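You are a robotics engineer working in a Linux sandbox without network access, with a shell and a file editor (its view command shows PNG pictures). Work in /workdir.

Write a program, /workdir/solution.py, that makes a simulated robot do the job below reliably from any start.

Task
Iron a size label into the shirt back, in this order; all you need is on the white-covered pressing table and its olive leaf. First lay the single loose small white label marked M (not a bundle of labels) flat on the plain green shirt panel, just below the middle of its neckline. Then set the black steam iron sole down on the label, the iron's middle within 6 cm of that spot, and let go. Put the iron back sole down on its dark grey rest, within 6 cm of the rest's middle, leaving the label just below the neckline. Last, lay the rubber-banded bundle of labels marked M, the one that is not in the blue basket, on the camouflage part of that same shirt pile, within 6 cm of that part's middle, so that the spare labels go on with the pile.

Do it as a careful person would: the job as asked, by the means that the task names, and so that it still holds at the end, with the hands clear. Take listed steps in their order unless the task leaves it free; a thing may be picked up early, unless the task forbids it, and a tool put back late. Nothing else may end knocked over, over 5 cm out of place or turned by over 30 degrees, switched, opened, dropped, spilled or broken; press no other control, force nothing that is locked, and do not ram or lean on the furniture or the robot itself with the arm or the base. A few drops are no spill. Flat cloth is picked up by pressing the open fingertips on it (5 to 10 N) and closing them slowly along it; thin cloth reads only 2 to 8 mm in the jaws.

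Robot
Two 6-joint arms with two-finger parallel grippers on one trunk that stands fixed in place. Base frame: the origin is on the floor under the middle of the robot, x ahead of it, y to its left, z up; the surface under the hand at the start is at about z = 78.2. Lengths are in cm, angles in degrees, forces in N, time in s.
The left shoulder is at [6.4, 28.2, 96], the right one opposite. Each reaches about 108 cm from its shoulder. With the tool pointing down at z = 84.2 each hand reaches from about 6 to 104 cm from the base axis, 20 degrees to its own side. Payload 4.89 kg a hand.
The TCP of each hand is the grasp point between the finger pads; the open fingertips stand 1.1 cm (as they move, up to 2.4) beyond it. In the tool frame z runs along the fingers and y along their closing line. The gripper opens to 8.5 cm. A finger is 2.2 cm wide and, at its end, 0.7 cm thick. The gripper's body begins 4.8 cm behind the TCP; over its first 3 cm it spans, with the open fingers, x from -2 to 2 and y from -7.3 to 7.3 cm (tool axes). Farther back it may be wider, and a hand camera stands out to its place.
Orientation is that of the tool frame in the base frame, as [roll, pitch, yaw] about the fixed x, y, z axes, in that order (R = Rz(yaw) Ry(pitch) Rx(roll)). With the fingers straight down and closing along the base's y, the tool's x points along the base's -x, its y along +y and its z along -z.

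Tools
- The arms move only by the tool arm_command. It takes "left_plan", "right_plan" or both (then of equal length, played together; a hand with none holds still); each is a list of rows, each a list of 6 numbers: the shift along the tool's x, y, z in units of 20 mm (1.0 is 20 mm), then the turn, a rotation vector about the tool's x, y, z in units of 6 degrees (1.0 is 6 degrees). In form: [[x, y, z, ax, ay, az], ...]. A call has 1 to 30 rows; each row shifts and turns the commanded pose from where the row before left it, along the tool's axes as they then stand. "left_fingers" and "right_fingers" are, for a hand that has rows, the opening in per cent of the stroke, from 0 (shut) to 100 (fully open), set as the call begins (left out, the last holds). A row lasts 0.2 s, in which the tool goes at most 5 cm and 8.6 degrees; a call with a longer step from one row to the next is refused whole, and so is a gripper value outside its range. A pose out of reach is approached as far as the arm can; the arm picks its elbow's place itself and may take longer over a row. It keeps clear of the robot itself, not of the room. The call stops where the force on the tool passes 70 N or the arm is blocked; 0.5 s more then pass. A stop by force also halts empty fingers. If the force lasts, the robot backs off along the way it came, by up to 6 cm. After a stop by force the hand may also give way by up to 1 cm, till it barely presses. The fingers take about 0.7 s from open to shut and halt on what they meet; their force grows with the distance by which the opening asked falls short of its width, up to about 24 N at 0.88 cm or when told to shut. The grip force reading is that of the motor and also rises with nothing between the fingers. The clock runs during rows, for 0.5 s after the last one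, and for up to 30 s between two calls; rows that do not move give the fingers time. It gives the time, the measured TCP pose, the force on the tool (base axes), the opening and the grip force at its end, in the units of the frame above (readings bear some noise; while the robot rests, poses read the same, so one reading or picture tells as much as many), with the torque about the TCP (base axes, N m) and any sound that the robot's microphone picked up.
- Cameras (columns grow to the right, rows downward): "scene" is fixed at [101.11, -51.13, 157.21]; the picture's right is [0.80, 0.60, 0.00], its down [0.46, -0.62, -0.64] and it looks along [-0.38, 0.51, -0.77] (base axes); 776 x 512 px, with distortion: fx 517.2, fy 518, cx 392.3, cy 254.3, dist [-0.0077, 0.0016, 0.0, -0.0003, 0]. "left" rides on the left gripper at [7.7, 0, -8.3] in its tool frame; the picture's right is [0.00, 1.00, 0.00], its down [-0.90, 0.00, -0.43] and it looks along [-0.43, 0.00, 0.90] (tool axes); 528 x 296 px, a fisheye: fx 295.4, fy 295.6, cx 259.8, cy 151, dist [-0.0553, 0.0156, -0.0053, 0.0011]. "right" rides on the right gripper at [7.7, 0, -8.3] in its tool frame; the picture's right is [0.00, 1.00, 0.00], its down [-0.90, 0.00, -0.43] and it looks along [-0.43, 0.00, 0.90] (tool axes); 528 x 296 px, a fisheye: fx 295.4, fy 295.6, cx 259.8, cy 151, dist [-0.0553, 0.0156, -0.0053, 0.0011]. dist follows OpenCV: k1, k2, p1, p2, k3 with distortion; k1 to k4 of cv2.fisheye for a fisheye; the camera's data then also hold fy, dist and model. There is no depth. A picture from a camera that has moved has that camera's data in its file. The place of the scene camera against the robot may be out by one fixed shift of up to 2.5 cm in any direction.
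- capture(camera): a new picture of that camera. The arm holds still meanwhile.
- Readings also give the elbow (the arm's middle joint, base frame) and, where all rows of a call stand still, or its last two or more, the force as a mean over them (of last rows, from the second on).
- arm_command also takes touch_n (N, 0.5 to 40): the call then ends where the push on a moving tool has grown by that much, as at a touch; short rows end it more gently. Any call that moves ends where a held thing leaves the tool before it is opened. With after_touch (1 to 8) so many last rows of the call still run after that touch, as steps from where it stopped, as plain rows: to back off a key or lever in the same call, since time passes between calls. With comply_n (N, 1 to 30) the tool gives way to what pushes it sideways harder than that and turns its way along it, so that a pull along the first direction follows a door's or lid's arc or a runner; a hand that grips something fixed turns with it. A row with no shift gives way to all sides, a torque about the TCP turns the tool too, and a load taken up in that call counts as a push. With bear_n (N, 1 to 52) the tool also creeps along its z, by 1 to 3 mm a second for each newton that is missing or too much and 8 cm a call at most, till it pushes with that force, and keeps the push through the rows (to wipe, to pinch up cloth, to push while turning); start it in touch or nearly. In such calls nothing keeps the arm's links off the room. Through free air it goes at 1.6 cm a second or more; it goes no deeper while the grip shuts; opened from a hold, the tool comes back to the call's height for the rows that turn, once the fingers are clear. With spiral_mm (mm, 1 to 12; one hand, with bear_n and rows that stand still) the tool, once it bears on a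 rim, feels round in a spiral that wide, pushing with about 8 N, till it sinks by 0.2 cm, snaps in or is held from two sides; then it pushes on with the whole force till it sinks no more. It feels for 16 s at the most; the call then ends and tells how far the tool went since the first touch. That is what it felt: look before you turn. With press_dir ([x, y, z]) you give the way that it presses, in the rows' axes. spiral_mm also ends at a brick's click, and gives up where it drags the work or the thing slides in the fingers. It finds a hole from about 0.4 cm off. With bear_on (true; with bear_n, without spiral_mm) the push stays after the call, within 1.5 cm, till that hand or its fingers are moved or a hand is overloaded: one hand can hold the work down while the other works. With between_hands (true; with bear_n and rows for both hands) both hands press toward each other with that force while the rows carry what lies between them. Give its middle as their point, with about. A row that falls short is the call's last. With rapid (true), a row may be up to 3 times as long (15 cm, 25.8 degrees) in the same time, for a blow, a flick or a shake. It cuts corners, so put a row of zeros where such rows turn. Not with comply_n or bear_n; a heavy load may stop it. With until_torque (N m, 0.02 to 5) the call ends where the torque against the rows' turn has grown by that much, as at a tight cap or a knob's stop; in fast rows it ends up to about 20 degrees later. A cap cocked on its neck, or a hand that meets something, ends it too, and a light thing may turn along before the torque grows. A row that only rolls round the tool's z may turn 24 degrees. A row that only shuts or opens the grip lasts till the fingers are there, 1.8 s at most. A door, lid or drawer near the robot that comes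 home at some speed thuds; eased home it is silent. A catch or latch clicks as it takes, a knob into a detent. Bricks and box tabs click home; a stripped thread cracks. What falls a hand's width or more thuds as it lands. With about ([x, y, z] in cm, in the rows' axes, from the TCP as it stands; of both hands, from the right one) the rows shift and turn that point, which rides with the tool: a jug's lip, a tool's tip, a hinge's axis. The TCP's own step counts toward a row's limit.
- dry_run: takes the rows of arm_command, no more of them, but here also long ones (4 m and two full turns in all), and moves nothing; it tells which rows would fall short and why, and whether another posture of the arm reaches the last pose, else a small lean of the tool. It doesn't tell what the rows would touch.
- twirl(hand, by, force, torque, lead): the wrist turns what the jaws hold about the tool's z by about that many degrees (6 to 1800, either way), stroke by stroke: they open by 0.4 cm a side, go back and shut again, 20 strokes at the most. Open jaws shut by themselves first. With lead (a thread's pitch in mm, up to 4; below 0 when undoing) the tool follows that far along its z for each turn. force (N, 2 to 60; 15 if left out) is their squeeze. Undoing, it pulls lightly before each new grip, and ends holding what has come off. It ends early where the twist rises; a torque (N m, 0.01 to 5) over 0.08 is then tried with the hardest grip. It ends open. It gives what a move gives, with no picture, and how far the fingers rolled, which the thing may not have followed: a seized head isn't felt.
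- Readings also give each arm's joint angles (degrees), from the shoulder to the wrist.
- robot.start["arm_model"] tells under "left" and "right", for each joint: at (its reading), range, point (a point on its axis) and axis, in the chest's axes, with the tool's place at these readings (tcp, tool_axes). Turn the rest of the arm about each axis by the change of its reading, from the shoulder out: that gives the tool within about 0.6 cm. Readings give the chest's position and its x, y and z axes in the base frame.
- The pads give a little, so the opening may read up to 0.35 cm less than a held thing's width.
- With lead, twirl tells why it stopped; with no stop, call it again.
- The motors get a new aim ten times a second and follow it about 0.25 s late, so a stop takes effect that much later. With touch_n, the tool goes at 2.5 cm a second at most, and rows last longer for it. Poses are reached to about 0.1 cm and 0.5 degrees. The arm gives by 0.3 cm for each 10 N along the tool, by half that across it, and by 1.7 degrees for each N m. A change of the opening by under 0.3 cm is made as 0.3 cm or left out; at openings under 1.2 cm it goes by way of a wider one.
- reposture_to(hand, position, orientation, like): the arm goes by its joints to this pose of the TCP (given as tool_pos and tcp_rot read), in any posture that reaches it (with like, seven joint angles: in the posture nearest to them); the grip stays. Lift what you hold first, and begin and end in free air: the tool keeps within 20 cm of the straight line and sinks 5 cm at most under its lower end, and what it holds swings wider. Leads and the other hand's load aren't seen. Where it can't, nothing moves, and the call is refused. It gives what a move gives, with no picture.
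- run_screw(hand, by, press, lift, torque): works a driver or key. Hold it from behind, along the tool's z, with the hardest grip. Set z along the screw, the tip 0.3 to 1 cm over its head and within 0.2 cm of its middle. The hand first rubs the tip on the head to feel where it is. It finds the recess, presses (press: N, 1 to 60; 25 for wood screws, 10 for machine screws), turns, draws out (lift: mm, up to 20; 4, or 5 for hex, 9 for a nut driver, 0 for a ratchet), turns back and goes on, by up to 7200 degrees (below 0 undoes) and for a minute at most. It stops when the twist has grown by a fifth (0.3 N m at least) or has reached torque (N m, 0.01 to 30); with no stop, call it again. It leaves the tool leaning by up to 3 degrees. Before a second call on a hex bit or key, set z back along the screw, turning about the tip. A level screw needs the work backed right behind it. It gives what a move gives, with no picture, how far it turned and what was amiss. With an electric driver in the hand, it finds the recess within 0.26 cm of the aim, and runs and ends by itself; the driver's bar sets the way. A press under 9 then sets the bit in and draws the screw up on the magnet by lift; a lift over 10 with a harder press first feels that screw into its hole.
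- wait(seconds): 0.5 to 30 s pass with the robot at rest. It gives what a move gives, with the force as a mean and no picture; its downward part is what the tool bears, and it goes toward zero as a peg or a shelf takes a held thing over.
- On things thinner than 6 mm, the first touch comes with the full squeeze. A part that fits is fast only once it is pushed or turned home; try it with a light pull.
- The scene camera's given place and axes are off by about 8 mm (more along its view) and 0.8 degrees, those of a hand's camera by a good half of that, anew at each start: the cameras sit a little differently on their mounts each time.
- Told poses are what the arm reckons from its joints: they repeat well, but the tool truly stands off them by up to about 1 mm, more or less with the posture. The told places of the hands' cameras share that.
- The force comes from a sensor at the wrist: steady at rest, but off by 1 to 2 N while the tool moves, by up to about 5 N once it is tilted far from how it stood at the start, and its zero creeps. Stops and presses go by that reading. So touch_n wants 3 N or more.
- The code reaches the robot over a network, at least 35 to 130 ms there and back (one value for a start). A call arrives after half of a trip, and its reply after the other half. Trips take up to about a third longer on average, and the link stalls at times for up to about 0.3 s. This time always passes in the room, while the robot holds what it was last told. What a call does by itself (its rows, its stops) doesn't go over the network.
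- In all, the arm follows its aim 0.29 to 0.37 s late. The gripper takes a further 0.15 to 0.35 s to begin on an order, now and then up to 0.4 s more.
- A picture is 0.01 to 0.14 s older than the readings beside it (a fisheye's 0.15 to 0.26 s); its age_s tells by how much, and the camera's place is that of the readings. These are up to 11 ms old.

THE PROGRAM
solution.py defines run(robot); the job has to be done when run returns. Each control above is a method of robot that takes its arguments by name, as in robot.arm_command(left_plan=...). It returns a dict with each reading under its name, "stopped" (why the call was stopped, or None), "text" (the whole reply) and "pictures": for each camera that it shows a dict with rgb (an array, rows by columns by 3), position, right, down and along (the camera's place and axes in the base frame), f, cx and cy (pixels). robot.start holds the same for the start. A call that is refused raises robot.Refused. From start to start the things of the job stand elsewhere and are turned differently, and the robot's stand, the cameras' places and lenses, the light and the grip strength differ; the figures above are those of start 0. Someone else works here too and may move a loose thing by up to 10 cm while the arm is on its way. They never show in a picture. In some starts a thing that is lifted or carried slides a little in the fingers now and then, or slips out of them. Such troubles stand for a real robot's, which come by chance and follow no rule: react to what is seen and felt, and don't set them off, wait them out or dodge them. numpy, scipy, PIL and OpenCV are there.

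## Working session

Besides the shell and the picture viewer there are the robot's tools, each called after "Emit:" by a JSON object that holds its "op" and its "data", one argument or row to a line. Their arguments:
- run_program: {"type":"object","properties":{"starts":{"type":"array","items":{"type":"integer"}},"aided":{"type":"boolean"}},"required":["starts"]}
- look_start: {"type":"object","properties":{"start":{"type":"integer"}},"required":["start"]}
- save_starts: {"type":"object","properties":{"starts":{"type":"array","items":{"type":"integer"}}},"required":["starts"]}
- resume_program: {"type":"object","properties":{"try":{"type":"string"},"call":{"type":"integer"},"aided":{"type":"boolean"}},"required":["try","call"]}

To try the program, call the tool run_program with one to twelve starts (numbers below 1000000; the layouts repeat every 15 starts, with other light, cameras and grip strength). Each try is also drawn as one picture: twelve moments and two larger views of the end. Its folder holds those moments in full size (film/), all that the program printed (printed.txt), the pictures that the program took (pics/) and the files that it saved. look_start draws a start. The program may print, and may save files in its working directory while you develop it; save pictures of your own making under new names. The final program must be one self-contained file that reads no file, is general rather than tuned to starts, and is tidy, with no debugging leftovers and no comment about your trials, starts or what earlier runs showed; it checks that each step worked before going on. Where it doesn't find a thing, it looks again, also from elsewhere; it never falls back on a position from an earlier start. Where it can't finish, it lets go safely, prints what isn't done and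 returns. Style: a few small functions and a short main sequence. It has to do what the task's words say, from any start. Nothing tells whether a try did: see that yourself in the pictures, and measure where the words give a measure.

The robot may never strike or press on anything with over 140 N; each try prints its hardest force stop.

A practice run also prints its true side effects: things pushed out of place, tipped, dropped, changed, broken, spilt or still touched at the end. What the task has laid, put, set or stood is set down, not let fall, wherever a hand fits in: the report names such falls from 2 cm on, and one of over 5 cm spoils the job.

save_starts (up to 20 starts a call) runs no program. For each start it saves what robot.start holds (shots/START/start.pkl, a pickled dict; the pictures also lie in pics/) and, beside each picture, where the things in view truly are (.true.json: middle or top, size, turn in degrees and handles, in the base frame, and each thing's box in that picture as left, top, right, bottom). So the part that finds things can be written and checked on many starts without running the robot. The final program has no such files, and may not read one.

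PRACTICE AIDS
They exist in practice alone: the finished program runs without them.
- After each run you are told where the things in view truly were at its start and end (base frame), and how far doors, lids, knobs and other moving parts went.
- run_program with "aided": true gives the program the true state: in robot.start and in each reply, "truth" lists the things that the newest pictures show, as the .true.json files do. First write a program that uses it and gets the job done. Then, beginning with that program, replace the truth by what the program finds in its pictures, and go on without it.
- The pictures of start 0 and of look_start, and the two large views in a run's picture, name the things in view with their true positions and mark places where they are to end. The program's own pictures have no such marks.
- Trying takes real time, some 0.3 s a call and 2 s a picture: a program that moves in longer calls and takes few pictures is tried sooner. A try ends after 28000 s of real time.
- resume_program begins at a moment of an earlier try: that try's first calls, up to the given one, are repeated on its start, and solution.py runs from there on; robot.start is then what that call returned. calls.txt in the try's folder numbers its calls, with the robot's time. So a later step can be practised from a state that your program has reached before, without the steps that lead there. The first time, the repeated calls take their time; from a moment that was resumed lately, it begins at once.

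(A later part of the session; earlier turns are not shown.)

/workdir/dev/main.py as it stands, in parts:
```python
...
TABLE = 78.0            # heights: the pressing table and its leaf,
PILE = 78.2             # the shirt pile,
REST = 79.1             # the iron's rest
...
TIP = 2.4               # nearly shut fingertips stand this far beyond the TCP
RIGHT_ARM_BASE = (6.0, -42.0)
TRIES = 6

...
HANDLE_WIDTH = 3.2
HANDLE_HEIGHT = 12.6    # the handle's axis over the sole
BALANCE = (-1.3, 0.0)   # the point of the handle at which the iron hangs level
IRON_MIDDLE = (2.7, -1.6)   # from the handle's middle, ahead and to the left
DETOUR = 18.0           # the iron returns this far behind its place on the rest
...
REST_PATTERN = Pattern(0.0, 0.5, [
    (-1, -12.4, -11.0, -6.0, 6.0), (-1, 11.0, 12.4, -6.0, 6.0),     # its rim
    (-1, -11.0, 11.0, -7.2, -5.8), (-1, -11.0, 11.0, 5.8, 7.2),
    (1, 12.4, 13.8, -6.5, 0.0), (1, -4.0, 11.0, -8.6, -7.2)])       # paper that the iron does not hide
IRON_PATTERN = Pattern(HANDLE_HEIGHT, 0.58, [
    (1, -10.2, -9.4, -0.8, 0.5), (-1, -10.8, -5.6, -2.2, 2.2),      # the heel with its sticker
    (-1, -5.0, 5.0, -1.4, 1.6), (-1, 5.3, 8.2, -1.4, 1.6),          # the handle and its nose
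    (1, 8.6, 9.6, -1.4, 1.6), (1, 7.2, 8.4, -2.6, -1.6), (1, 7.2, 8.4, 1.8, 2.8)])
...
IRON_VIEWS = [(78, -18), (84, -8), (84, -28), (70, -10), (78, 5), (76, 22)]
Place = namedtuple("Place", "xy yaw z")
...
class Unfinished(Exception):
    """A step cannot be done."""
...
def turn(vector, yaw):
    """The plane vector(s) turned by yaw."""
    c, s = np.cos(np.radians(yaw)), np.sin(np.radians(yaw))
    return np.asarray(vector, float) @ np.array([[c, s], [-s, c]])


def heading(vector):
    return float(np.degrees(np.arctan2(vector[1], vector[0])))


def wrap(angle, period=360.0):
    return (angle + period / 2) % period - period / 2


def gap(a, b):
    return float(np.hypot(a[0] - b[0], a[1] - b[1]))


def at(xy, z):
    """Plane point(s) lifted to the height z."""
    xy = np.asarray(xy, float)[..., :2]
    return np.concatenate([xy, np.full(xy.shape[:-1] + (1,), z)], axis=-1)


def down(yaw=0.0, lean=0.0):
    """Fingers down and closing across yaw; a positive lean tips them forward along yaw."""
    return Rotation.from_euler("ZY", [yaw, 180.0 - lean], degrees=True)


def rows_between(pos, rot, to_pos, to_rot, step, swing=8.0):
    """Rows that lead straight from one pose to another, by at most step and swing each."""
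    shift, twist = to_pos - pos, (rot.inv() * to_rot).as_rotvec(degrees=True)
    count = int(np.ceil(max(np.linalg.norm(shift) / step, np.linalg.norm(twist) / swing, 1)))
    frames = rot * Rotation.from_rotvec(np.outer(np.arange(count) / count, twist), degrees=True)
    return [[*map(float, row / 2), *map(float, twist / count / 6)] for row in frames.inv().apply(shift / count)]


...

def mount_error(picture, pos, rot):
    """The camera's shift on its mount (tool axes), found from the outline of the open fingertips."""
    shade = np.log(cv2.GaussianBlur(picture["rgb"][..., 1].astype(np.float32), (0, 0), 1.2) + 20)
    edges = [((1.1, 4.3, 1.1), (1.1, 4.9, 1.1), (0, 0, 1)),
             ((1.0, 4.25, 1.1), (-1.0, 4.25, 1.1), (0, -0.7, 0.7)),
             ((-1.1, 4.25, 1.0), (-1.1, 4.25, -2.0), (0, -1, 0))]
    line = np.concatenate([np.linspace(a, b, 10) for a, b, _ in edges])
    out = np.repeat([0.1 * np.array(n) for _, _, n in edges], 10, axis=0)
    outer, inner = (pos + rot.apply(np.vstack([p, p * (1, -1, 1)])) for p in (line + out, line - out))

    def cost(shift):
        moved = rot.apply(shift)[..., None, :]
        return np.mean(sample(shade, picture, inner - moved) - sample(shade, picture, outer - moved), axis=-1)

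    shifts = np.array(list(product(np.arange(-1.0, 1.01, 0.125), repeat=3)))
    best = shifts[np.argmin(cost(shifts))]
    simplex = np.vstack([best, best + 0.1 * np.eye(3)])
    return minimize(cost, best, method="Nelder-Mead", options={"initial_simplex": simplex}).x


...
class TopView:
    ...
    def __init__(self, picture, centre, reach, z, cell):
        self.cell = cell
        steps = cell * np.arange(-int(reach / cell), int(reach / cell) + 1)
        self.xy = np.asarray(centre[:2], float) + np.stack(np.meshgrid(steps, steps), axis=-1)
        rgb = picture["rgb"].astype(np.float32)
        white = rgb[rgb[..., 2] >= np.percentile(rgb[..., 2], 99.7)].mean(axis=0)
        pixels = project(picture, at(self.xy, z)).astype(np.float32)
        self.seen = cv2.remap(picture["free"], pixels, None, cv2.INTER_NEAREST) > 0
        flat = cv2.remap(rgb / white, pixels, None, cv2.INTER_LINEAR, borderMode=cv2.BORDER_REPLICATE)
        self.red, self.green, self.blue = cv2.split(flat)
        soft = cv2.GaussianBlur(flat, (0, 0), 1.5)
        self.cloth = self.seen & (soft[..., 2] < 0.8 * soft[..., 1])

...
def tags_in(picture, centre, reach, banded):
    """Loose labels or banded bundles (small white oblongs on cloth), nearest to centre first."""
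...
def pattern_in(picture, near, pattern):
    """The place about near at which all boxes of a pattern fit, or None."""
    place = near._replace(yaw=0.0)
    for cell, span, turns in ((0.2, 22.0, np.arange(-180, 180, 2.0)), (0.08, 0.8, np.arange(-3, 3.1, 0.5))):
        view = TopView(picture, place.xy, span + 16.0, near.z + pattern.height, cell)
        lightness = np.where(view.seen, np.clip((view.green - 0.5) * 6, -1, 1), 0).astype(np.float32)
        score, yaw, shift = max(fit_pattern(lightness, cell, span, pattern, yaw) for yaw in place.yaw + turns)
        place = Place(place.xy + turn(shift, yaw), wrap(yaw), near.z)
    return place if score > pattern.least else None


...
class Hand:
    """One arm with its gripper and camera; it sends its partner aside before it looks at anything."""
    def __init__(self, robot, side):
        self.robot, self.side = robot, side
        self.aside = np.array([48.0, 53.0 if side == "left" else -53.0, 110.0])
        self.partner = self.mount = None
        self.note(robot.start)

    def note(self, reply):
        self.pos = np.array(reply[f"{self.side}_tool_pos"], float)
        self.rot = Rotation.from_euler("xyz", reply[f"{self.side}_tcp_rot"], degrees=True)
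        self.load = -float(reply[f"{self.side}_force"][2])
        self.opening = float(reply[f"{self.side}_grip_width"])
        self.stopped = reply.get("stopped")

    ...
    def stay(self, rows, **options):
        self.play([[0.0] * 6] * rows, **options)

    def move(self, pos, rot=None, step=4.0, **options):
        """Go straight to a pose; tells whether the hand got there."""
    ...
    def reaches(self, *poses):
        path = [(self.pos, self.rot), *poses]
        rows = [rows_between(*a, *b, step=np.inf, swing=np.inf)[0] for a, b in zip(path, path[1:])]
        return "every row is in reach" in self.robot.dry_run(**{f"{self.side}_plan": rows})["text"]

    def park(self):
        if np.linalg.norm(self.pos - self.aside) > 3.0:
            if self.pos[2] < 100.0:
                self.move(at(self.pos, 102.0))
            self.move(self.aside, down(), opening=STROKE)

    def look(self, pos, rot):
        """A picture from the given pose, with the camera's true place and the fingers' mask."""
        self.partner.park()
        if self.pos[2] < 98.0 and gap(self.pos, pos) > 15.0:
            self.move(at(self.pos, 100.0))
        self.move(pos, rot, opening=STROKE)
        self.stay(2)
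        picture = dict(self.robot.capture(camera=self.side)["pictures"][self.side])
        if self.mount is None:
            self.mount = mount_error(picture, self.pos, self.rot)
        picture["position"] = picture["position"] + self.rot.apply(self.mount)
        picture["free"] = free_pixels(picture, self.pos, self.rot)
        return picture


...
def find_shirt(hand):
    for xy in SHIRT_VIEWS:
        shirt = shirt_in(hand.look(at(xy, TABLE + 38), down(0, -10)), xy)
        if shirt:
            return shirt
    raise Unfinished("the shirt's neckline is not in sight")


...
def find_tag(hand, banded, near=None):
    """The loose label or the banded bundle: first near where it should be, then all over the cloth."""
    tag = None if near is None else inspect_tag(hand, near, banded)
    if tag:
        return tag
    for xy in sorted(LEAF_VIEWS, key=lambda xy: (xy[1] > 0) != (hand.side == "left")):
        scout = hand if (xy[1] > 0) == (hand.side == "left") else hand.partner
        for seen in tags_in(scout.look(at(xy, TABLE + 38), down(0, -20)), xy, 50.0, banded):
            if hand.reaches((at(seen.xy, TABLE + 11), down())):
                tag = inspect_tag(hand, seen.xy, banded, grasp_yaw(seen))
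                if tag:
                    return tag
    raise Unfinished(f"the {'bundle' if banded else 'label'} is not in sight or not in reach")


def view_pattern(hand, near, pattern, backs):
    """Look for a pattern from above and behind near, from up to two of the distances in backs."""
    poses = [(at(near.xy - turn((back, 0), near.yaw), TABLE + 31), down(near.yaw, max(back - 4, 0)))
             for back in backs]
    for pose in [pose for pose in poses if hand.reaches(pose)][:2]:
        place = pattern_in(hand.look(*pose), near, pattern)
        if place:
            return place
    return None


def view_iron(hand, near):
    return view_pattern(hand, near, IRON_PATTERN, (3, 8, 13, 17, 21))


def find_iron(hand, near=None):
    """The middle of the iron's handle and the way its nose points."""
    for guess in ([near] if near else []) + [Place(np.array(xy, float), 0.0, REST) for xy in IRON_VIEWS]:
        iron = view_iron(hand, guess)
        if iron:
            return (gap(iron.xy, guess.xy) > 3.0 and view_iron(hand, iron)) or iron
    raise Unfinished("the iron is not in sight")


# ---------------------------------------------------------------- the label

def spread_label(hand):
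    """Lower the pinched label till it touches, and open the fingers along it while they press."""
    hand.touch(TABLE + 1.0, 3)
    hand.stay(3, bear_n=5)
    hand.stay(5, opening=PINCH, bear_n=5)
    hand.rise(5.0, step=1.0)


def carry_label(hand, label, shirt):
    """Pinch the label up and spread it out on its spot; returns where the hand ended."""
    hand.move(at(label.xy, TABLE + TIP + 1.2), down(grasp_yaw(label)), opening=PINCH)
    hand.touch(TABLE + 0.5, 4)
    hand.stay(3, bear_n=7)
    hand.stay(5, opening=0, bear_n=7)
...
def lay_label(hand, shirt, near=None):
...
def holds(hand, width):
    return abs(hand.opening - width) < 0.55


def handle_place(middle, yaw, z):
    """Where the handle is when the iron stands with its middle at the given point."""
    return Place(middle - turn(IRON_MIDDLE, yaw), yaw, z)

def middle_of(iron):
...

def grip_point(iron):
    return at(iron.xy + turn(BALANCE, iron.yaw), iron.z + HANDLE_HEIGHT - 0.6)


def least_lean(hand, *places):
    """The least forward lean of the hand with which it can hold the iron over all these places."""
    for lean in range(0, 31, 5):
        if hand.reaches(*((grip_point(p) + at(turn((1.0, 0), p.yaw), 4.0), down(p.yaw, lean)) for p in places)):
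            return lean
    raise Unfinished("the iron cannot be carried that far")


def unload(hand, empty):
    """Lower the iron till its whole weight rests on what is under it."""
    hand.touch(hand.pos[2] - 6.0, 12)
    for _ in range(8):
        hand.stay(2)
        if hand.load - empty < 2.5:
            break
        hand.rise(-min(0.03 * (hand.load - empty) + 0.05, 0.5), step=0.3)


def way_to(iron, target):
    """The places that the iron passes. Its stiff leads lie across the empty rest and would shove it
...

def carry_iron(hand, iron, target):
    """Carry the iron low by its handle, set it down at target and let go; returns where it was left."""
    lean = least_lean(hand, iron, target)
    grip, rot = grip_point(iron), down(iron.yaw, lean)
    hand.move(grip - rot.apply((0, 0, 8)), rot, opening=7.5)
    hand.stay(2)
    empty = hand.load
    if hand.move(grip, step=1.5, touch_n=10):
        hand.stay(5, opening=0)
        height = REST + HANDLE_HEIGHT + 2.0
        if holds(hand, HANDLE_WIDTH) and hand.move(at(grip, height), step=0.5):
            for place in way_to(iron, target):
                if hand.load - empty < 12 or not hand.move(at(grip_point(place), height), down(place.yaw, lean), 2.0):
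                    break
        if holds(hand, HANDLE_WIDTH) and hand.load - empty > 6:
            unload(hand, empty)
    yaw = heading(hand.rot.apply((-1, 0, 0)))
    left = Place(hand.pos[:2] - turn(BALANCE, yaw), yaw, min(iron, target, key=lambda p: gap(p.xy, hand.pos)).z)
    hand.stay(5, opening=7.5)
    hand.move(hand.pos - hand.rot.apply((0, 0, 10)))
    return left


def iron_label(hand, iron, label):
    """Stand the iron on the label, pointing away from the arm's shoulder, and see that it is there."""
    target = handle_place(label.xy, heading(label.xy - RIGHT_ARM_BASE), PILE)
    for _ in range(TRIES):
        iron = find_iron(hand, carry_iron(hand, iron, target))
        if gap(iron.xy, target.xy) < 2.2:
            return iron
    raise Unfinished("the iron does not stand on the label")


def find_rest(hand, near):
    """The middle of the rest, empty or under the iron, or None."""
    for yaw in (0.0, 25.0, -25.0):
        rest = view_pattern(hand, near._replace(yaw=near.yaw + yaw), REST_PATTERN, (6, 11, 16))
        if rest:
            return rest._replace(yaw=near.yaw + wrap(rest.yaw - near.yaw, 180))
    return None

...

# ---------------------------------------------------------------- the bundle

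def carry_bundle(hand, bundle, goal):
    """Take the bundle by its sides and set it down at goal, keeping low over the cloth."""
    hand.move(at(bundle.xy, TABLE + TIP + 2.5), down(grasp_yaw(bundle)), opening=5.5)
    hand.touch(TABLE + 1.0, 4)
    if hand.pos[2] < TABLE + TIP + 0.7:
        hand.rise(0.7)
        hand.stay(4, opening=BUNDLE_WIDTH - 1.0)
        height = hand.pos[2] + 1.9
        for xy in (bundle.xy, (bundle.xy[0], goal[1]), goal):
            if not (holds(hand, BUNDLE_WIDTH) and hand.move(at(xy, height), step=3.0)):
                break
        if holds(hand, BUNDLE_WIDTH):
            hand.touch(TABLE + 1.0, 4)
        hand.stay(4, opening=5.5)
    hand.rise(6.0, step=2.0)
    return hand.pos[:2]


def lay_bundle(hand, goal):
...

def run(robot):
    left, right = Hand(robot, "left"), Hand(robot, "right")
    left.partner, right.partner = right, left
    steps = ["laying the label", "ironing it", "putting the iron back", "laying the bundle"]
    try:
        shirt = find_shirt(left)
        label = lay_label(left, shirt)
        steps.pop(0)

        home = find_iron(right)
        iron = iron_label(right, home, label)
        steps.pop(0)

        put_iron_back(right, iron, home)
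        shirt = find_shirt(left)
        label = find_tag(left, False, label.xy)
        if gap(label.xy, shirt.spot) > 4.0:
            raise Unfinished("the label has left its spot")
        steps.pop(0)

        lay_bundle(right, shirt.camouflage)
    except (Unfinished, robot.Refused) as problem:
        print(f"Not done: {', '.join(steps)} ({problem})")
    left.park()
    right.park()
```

```bash
cd /workdir && python3 - <<'E'
import json,glob
seen={}
for i in range(40):
    T={}
    for c in('scene','left','right'):
        for t in json.load(open(f'shots/{i}/pics/000_{c}.true.json'))['things']: T.setdefault(t['name'],t)
    n=T['panel neck area']['top']
    for k,t in T.items():
        c=t.get('centre') or t.get('top')
        seen.setdefault(k,(round(c[0]-n[0],1),round(c[1]-n[1],1),c[2],t.get('size'),t.get('yaw')))
for k,v in seen.items(): print(k,v)
E
ls runs/017_start108/film; python3 dev/show.py dev/s.png 2 0.85 runs/017_start108/s_scene.pkl runs/017_start108/s02.pkl
```

```text
size label (-42.0, -11.3, 78.0, None, None)
panel neck area (0.0, 0.0, 78.0, [14.0, 12.0], -90.0)
steam iron (1.2, -42.3, 86.3, [27.0, 18.5, 14.2], 17.0)
pressing table (16.0, 13.7, 78.0, [132.0, 78.0], -90.0)
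iron rest (1.6, -41.9, 78.6, [14.4, 24.8, 1.1], -82.0)
rubber-banded label bundle (-57.4, -34.0, 78.8, [5.9, 3.0, 1.6], -31.0)
shirt back panel (-12.7, 0.5, 78.2, None, None)
iron heat dial (-1.3, -38.9, 87.1, None, None)
steam button (3.5, -35.9, 91.8, None, None)
eraser (17.5, 14.9, 78.6, [2.9, 1.8, 1.2], -52.0)
loose paper leaf (2.6, -41.1, 78.0, None, None)
looped cloth scrap (-19.0, 42.4, 78.5, None, None)
uncut label strip (-23.4, -62.1, 75.0, None, None)
bundle ticket (-18.4, 45.6, 78.0, None, None)
output sheet (1.4, -71.9, 75.0, None, None)
label cup (20.5, -6.2, 80.4, [8.5, 8.5, 4.8], -90.0)
00_79s.png
01_84s.png
02_90s.png
03_95s.png
04_100s.png
05_108s.png
06_111s.png
07_117s.png
08_124s.png
09_132s.png
10_141s.png
11_143s.png
```

View /workdir/dev/s.png

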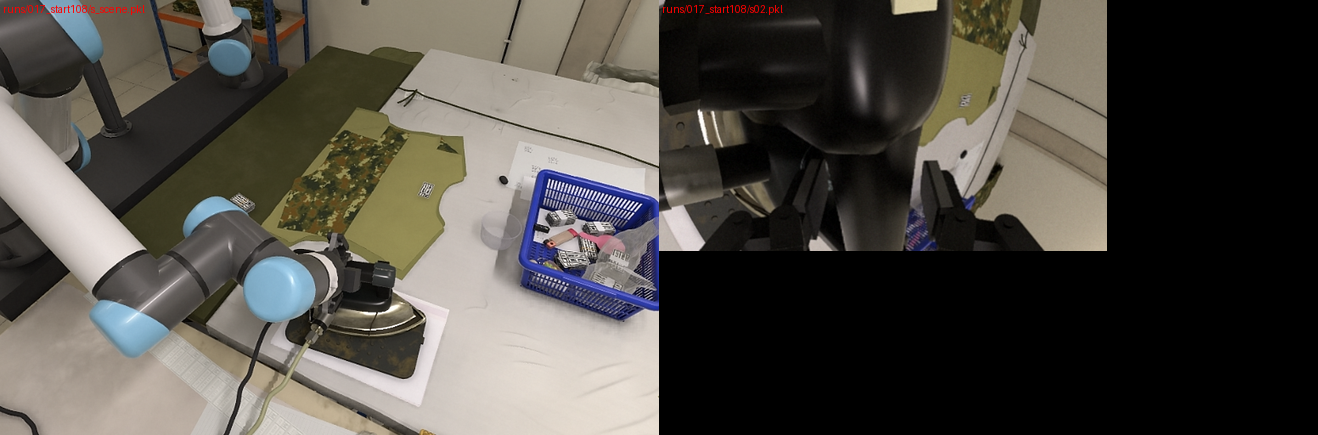

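```bash
cd /workdir && python3 - <<'E'
import json,glob,numpy as np
from PIL import Image,ImageDraw
L=[]
for i in range(40):
    c=json.load(open(f'shots/{i}/pics/000_scene.json'))
    L.append((c['position'][1],i,c['position']))
L.sort(); 
W=Image.new('RGB',(1552,1024))
for k,(y,i,p) in enumerate(L[:4]):
    W.paste(Image.open(f'shots/{i}/pics/000_scene.png'),(776*(k%2),512*(k//2))); print(i,p)
W.save('dev/s.png')
E
```

```text
36 [70.65, -115.52, 220.52]
21 [85.52, -105.01, 169.35]
32 [157.66, -102.73, 189.79]
11 [148.34, -90.46, 205.27]
```

View /workdir/dev/s.png

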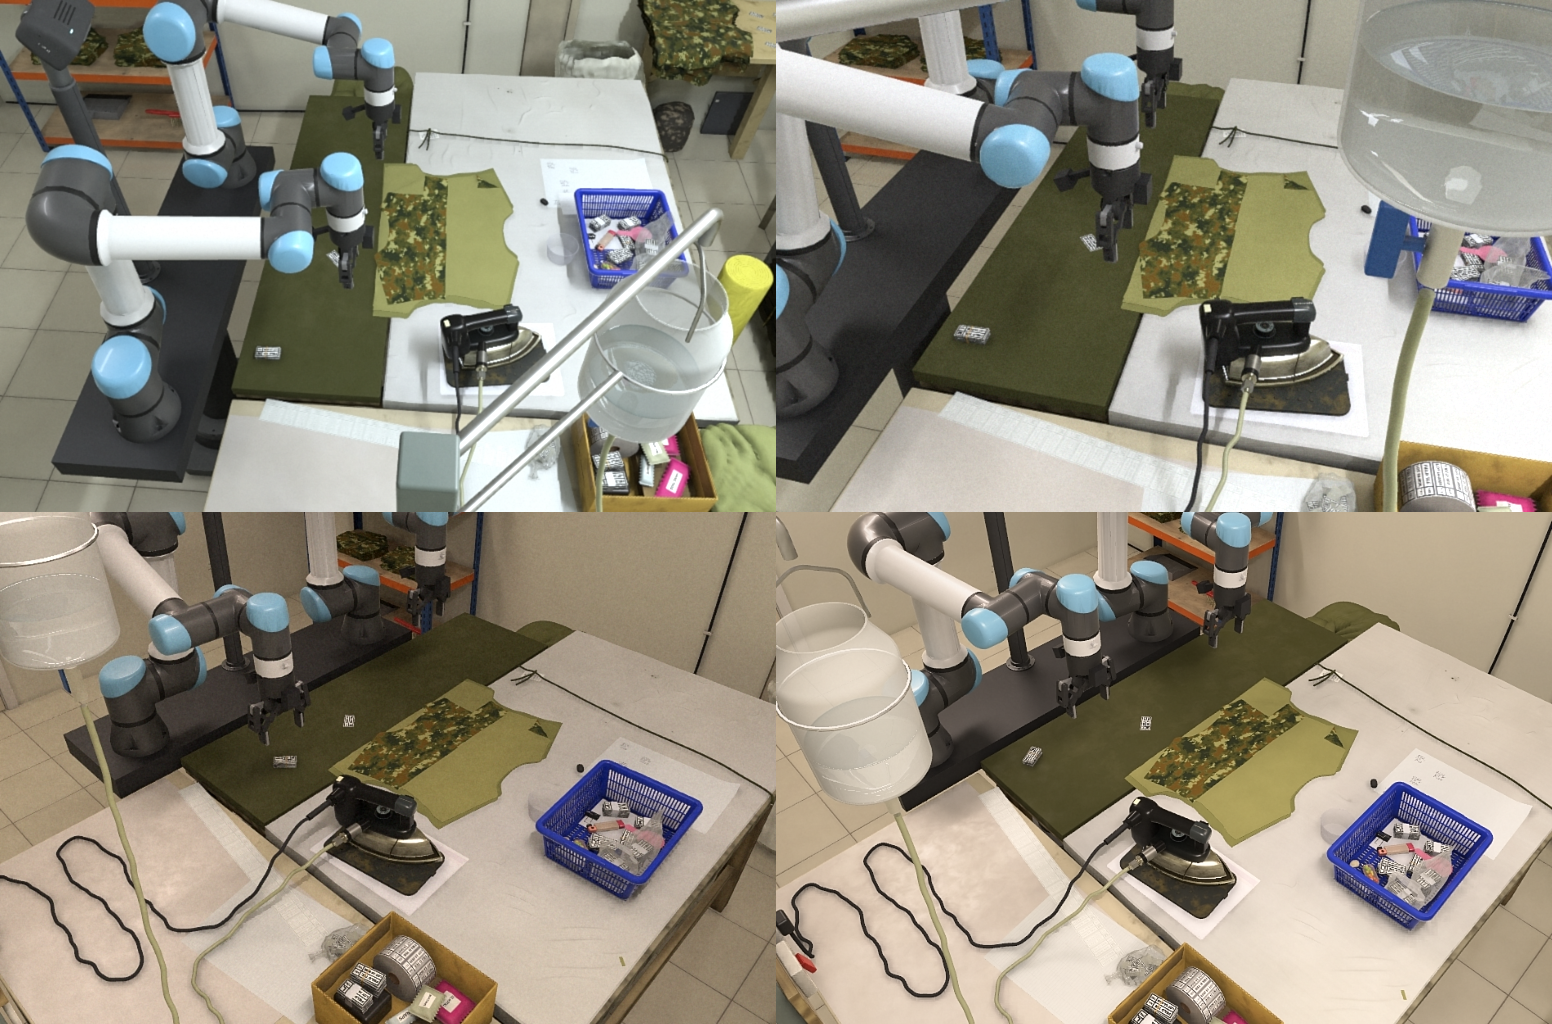

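```bash
cd /workdir && cp dev/main.py dev/main_v2.py && python3 - <<'E'
s=open('dev/main.py').read()
def rep(a,b):
    global s
    assert s.count(a)==1,(s.count(a),a)
    s=s.replace(a,b)
def between(a,b,new):
    global s
    i=s.index(a); j=s.index(b,i) if b else len(s)
    s=s[:i]+new+s[j:]
rep('RIGHT_ARM_BASE = (6.0, -42.0)\n','')
rep('''BALANCE = (-1.3, 0.0)   # the point of the handle at which the iron hangs level
''','''HANDLE_OPENING = 6.5    # at this opening the lower finger clears the heat dial
ROLL = 45.0             # the hand rolls about the handle, so that its lower finger bears the iron
BALANCE = (-1.3, 0.0)   # the point of the handle at which the iron hangs level
''')
between('def down(','def rows_between','''def down(yaw=0.0, lean=0.0, roll=0.0):
    """Fingers down and closing across yaw; lean tips them forward along yaw, roll to its left."""
    return Rotation.from_euler("ZXY", [yaw, roll, 180.0 - lean], degrees=True)


''')
rep('''def mount_error(picture, pos, rot):''','''def white_of(rgb):
    """The colour of the whitest things in a picture."""
    return rgb[rgb[..., 2] >= np.percentile(rgb[..., 2], 99.7)].mean(axis=0)


def mount_error(picture, pos, rot):''')
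rep('''    shifts = np.array(list(product(np.arange(-1.0, 1.01, 0.125), repeat=3)))
''','''    shifts = np.array(list(product(*(np.arange(-most, most + 0.01, 0.125) for most in (1.75, 1.5, 2.75)))))
''')
rep('''        rgb = picture["rgb"].astype(np.float32)
        white = rgb[rgb[..., 2] >= np.percentile(rgb[..., 2], 99.7)].mean(axis=0)
''','''        rgb = (picture["rgb"] / picture["white"]).astype(np.float32)
''')
rep('cv2.remap(rgb / white, pixels','cv2.remap(rgb, pixels')
rep('''    place = near._replace(yaw=0.0)
    for cell, span, turns in ((0.2, 22.0, np.arange(-180, 180, 2.0))''','''    place = near
    for cell, span, turns in ((0.2, 22.0, np.arange(-60, 61, 2.0))''')
rep('''        self.partner = self.mount = None
        self.note(robot.start)
''','''        self.first_sight = robot.start["pictures"][side]["rgb"]
        self.partner = self.mount = None
        self.note(robot.start)

    def nearest(self, xy):
        """The hand on whose side a place lies."""
        return self if (xy[1] > 0) == (self.side == "left") else self.partner
''')
rep('''        """A picture from the given pose, with the camera's true place and the fingers' mask."""''','''        """A picture from the given pose, with the camera's true place, its white and the fingers' mask."""''')
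rep('''            self.mount = mount_error(picture, self.pos, self.rot)
''','''            silhouette = np.maximum(picture["rgb"], self.first_sight)
            self.mount = mount_error(dict(picture, rgb=silhouette), self.pos, self.rot)
''')
rep('''        picture["free"] =''','''        picture["white"] = np.maximum(white_of(picture["rgb"]), 0.7 * white_of(self.first_sight))
        picture["free"] =''')
rep('''key=lambda xy: (xy[1] > 0) != (hand.side == "left")):
        scout = hand if (xy[1] > 0) == (hand.side == "left") else hand.partner
        for seen in tags_in(scout.look(''','''key=lambda xy: hand.nearest(xy) is not hand):
        for seen in tags_in(hand.nearest(xy).look(''')
between('def view_pattern','# ---------------------------------------------------------------- the label','''def view_pattern(hand, near, pattern, backs):
    """Look for a pattern from above and behind near, from up to two of the distances in backs."""
    scout = hand.nearest(near.xy)
    scout.partner.park()
    poses = [(at(near.xy - turn((back, 0), near.yaw), TABLE + 31), down(near.yaw, max(back - 4, 0)))
             for back in backs]
    for pose in [pose for pose in poses if scout.reaches(pose)][:2]:
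        place = pattern_in(scout.look(*pose), near, pattern)
        if place:
            return place
    return None


def view_iron(hand, near, rest):
    on_rest = rest is None or gap(middle_of(near), rest.xy) < 11.0
    return view_pattern(hand, near._replace(z=REST if on_rest else PILE), IRON_PATTERN, (3, 8, 13, 17))


def find_iron(hand, near=None, rest=None):
    """The middle of the iron's handle, the way its nose points and the height of its sole."""
    for guess in ([near] if near else []) + [Place(np.array(xy, float), 0.0, REST) for xy in IRON_VIEWS]:
        iron = view_iron(hand, guess, rest)
        if iron and gap(iron.xy, guess.xy) > 3.0:
            iron = view_iron(hand, iron, rest)
        if iron:
            return iron
    raise Unfinished("the iron is not in sight")


def find_rest(hand, near):
    """The middle of the rest, empty or under the iron, or None."""
    for yaw in (0.0, 25.0, -25.0):
        rest = view_pattern(hand, near._replace(yaw=near.yaw + yaw), REST_PATTERN, (6, 11, 16))
        if rest:
            return rest
    return None


''')
between('def grip_point','def unload','''def grip_point(iron):
    return at(iron.xy + turn(BALANCE, iron.yaw), iron.z + HANDLE_HEIGHT)


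def least_lean(hand, *places):
    """The least forward lean of the hand with which it can hold the iron over all these places."""
    for lean in range(0, 26, 5):
        if hand.reaches(*((grip_point(p) + at(turn((1.0, 0), p.yaw), 4.0), down(p.yaw, lean, ROLL)) for p in places)):
            return lean
    raise Unfinished("the iron cannot be carried that far")


''')
between('def carry_iron','# ---------------------------------------------------------------- the bundle','''def carry_iron(hand, iron, target):
    """Carry the iron low by its handle, set it down at target and let go; returns where it was left."""
    hand.partner.park()
    lean = least_lean(hand, iron, target)
    rot = down(iron.yaw, lean, ROLL)
    grip = grip_point(iron) - rot.apply((0, 0, 0.2))
    hand.move(grip - rot.apply((0, 0, 9)), rot, opening=HANDLE_OPENING)
    hand.stay(2)
    empty = hand.load
    if hand.move(grip, step=1.5, touch_n=6):
        hand.stay(5, opening=0)
        height = REST + HANDLE_HEIGHT + 2.4
        if holds(hand, HANDLE_WIDTH) and hand.move(at(grip, height), step=0.5):
            for place in way_to(iron, target):
                pose = at(grip_point(place), height), down(place.yaw, lean, ROLL)
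                if hand.load - empty < 12 or not hand.move(*pose, step=2.0):
                    break
        if holds(hand, HANDLE_WIDTH) and hand.load - empty > 6:
            unload(hand, empty)
    yaw = wrap(heading(hand.rot.apply((0, 1, 0))) - 90)
    released = Place(hand.pos[:2] - turn(BALANCE, yaw), yaw, target.z)
    hand.stay(5, opening=HANDLE_OPENING)
    hand.move(hand.pos - hand.rot.apply((0, 0, 12)))
    return released


def put_iron_back(hand, iron, rest):
    """Stand the iron on its rest, and see that it is there."""
    rest = find_rest(hand, rest) or rest
    for _ in range(TRIES):
        released = carry_iron(hand, iron, handle_place(rest.xy, rest.yaw, REST))
        rest = find_rest(hand, rest)
        if not rest:
            break
        iron = find_iron(hand, released, rest)
        if gap(middle_of(iron), rest.xy) < 2.8:
            return
    raise Unfinished("the iron is not seen on its rest")


def iron_label(hand, label, shirt):
    """Stand the iron on the label, let go and see that it is there; the iron goes back in any case."""
    iron = find_iron(hand)
    rest = iron._replace(xy=middle_of(iron))
    target = handle_place(label.xy, shirt.yaw, PILE)
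    try:
        for _ in range(TRIES):
            iron = carry_iron(hand, iron, target)
            iron = find_iron(hand, iron, rest)
            if gap(iron.xy, target.xy) < 2.2:
                return
        raise Unfinished("the iron does not stand on the label")
    finally:
        put_iron_back(hand, iron, rest)


''')
rep('''(bundle.xy, (bundle.xy[0], goal[1]), goal)''','''(bundle.xy, (max(bundle.xy[0], goal[0] - 18.0), goal[1]), goal)''')
between('def run(robot)',None,'''def fix_label(left, right):
    """Lay the label and iron it in, anew if it has not stayed on its spot; returns the shirt."""
    shirt, near = find_shirt(left), None
    for _ in range(3):
        label = lay_label(left, shirt, near)
        iron_label(right, label, shirt)
        shirt = find_shirt(left)
        near = find_tag(left, False, label.xy).xy
        if gap(near, shirt.spot) < 3.5:
            return shirt
    raise Unfinished("the label does not stay below the neckline")


def run(robot):
    left, right = Hand(robot, "left"), Hand(robot, "right")
    left.partner, right.partner = right, left
    undone = "ironing the label in and laying the bundle"
    try:
        shirt = fix_label(left, right)
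        undone = "laying the bundle"
        lay_bundle(right, shirt.camouflage)
    except (Unfinished, robot.Refused) as problem:
        print(f"Not done: {undone} ({problem})")
    left.park()
    right.park()
''')
open('dev/main.py','w').write(s)
E
cat > dev/d8.py <<'E'
import sys,glob,pickle,re,time,numpy as np
sys.path.insert(0,'dev')
from main import *
from PIL import Image
np.set_printoptions(precision=2,suppress=True,sign=' ')
s0=pickle.load(open('shots/0/start.pkl','rb')); h='right'; p0=s0['pictures'][h]; pos=np.array(s0[h+'_tool_pos']); rot=Rotation.from_euler('xyz',s0[h+'_tcp_rot'],degrees=True)
C=lambda p: Rotation.from_matrix(np.stack([p['right'],p['down'],p['along']],1))
d='runs/014_start112'; first=np.array(Image.open(d+'/pics/000_right.png').convert('RGB'))
P=[pickle.load(open(f'{d}/v{i:02d}.pkl','rb'))['pictures'][h] for i in (6,7,8)]
m=mount_error(dict(p0,rgb=np.maximum(first,P[0]['rgb'])),pos,rot); print(m)
import main; f=main.fit_pattern; best=[]
def g(*a):
    r=f(*a); best.append(r[0]); return r
main.fit_pattern=g
for p in P:
    R=C(p)*C(p0).inv()*rot
    p=dict(p,position=p['position']+R.apply(m-np.array([0.77,-0.32,0.06])),white=white_of(p['rgb']))
    print(pattern_in(p,Place(np.array([78.,-18]),0,REST),IRON_PATTERN),max(best[-13:]))
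E
python3 dev/d8.py; cat dev/main.py dev/hook.py > solution.py; awk 'length>120' dev/main.py
```

```text
[-0.52  0.29  1.6 ]
Place(xy=array([ 78.71, -18.75]), yaw=np.float64(17.0), z=79.1) 0.725710255135798
Place(xy=array([ 78.7 , -18.55]), yaw=np.float64(16.0), z=79.1) 0.7974652340493296
Place(xy=array([ 78.8, -18.6]), yaw=np.float64(16.5), z=79.1) 0.7898404570138065
```

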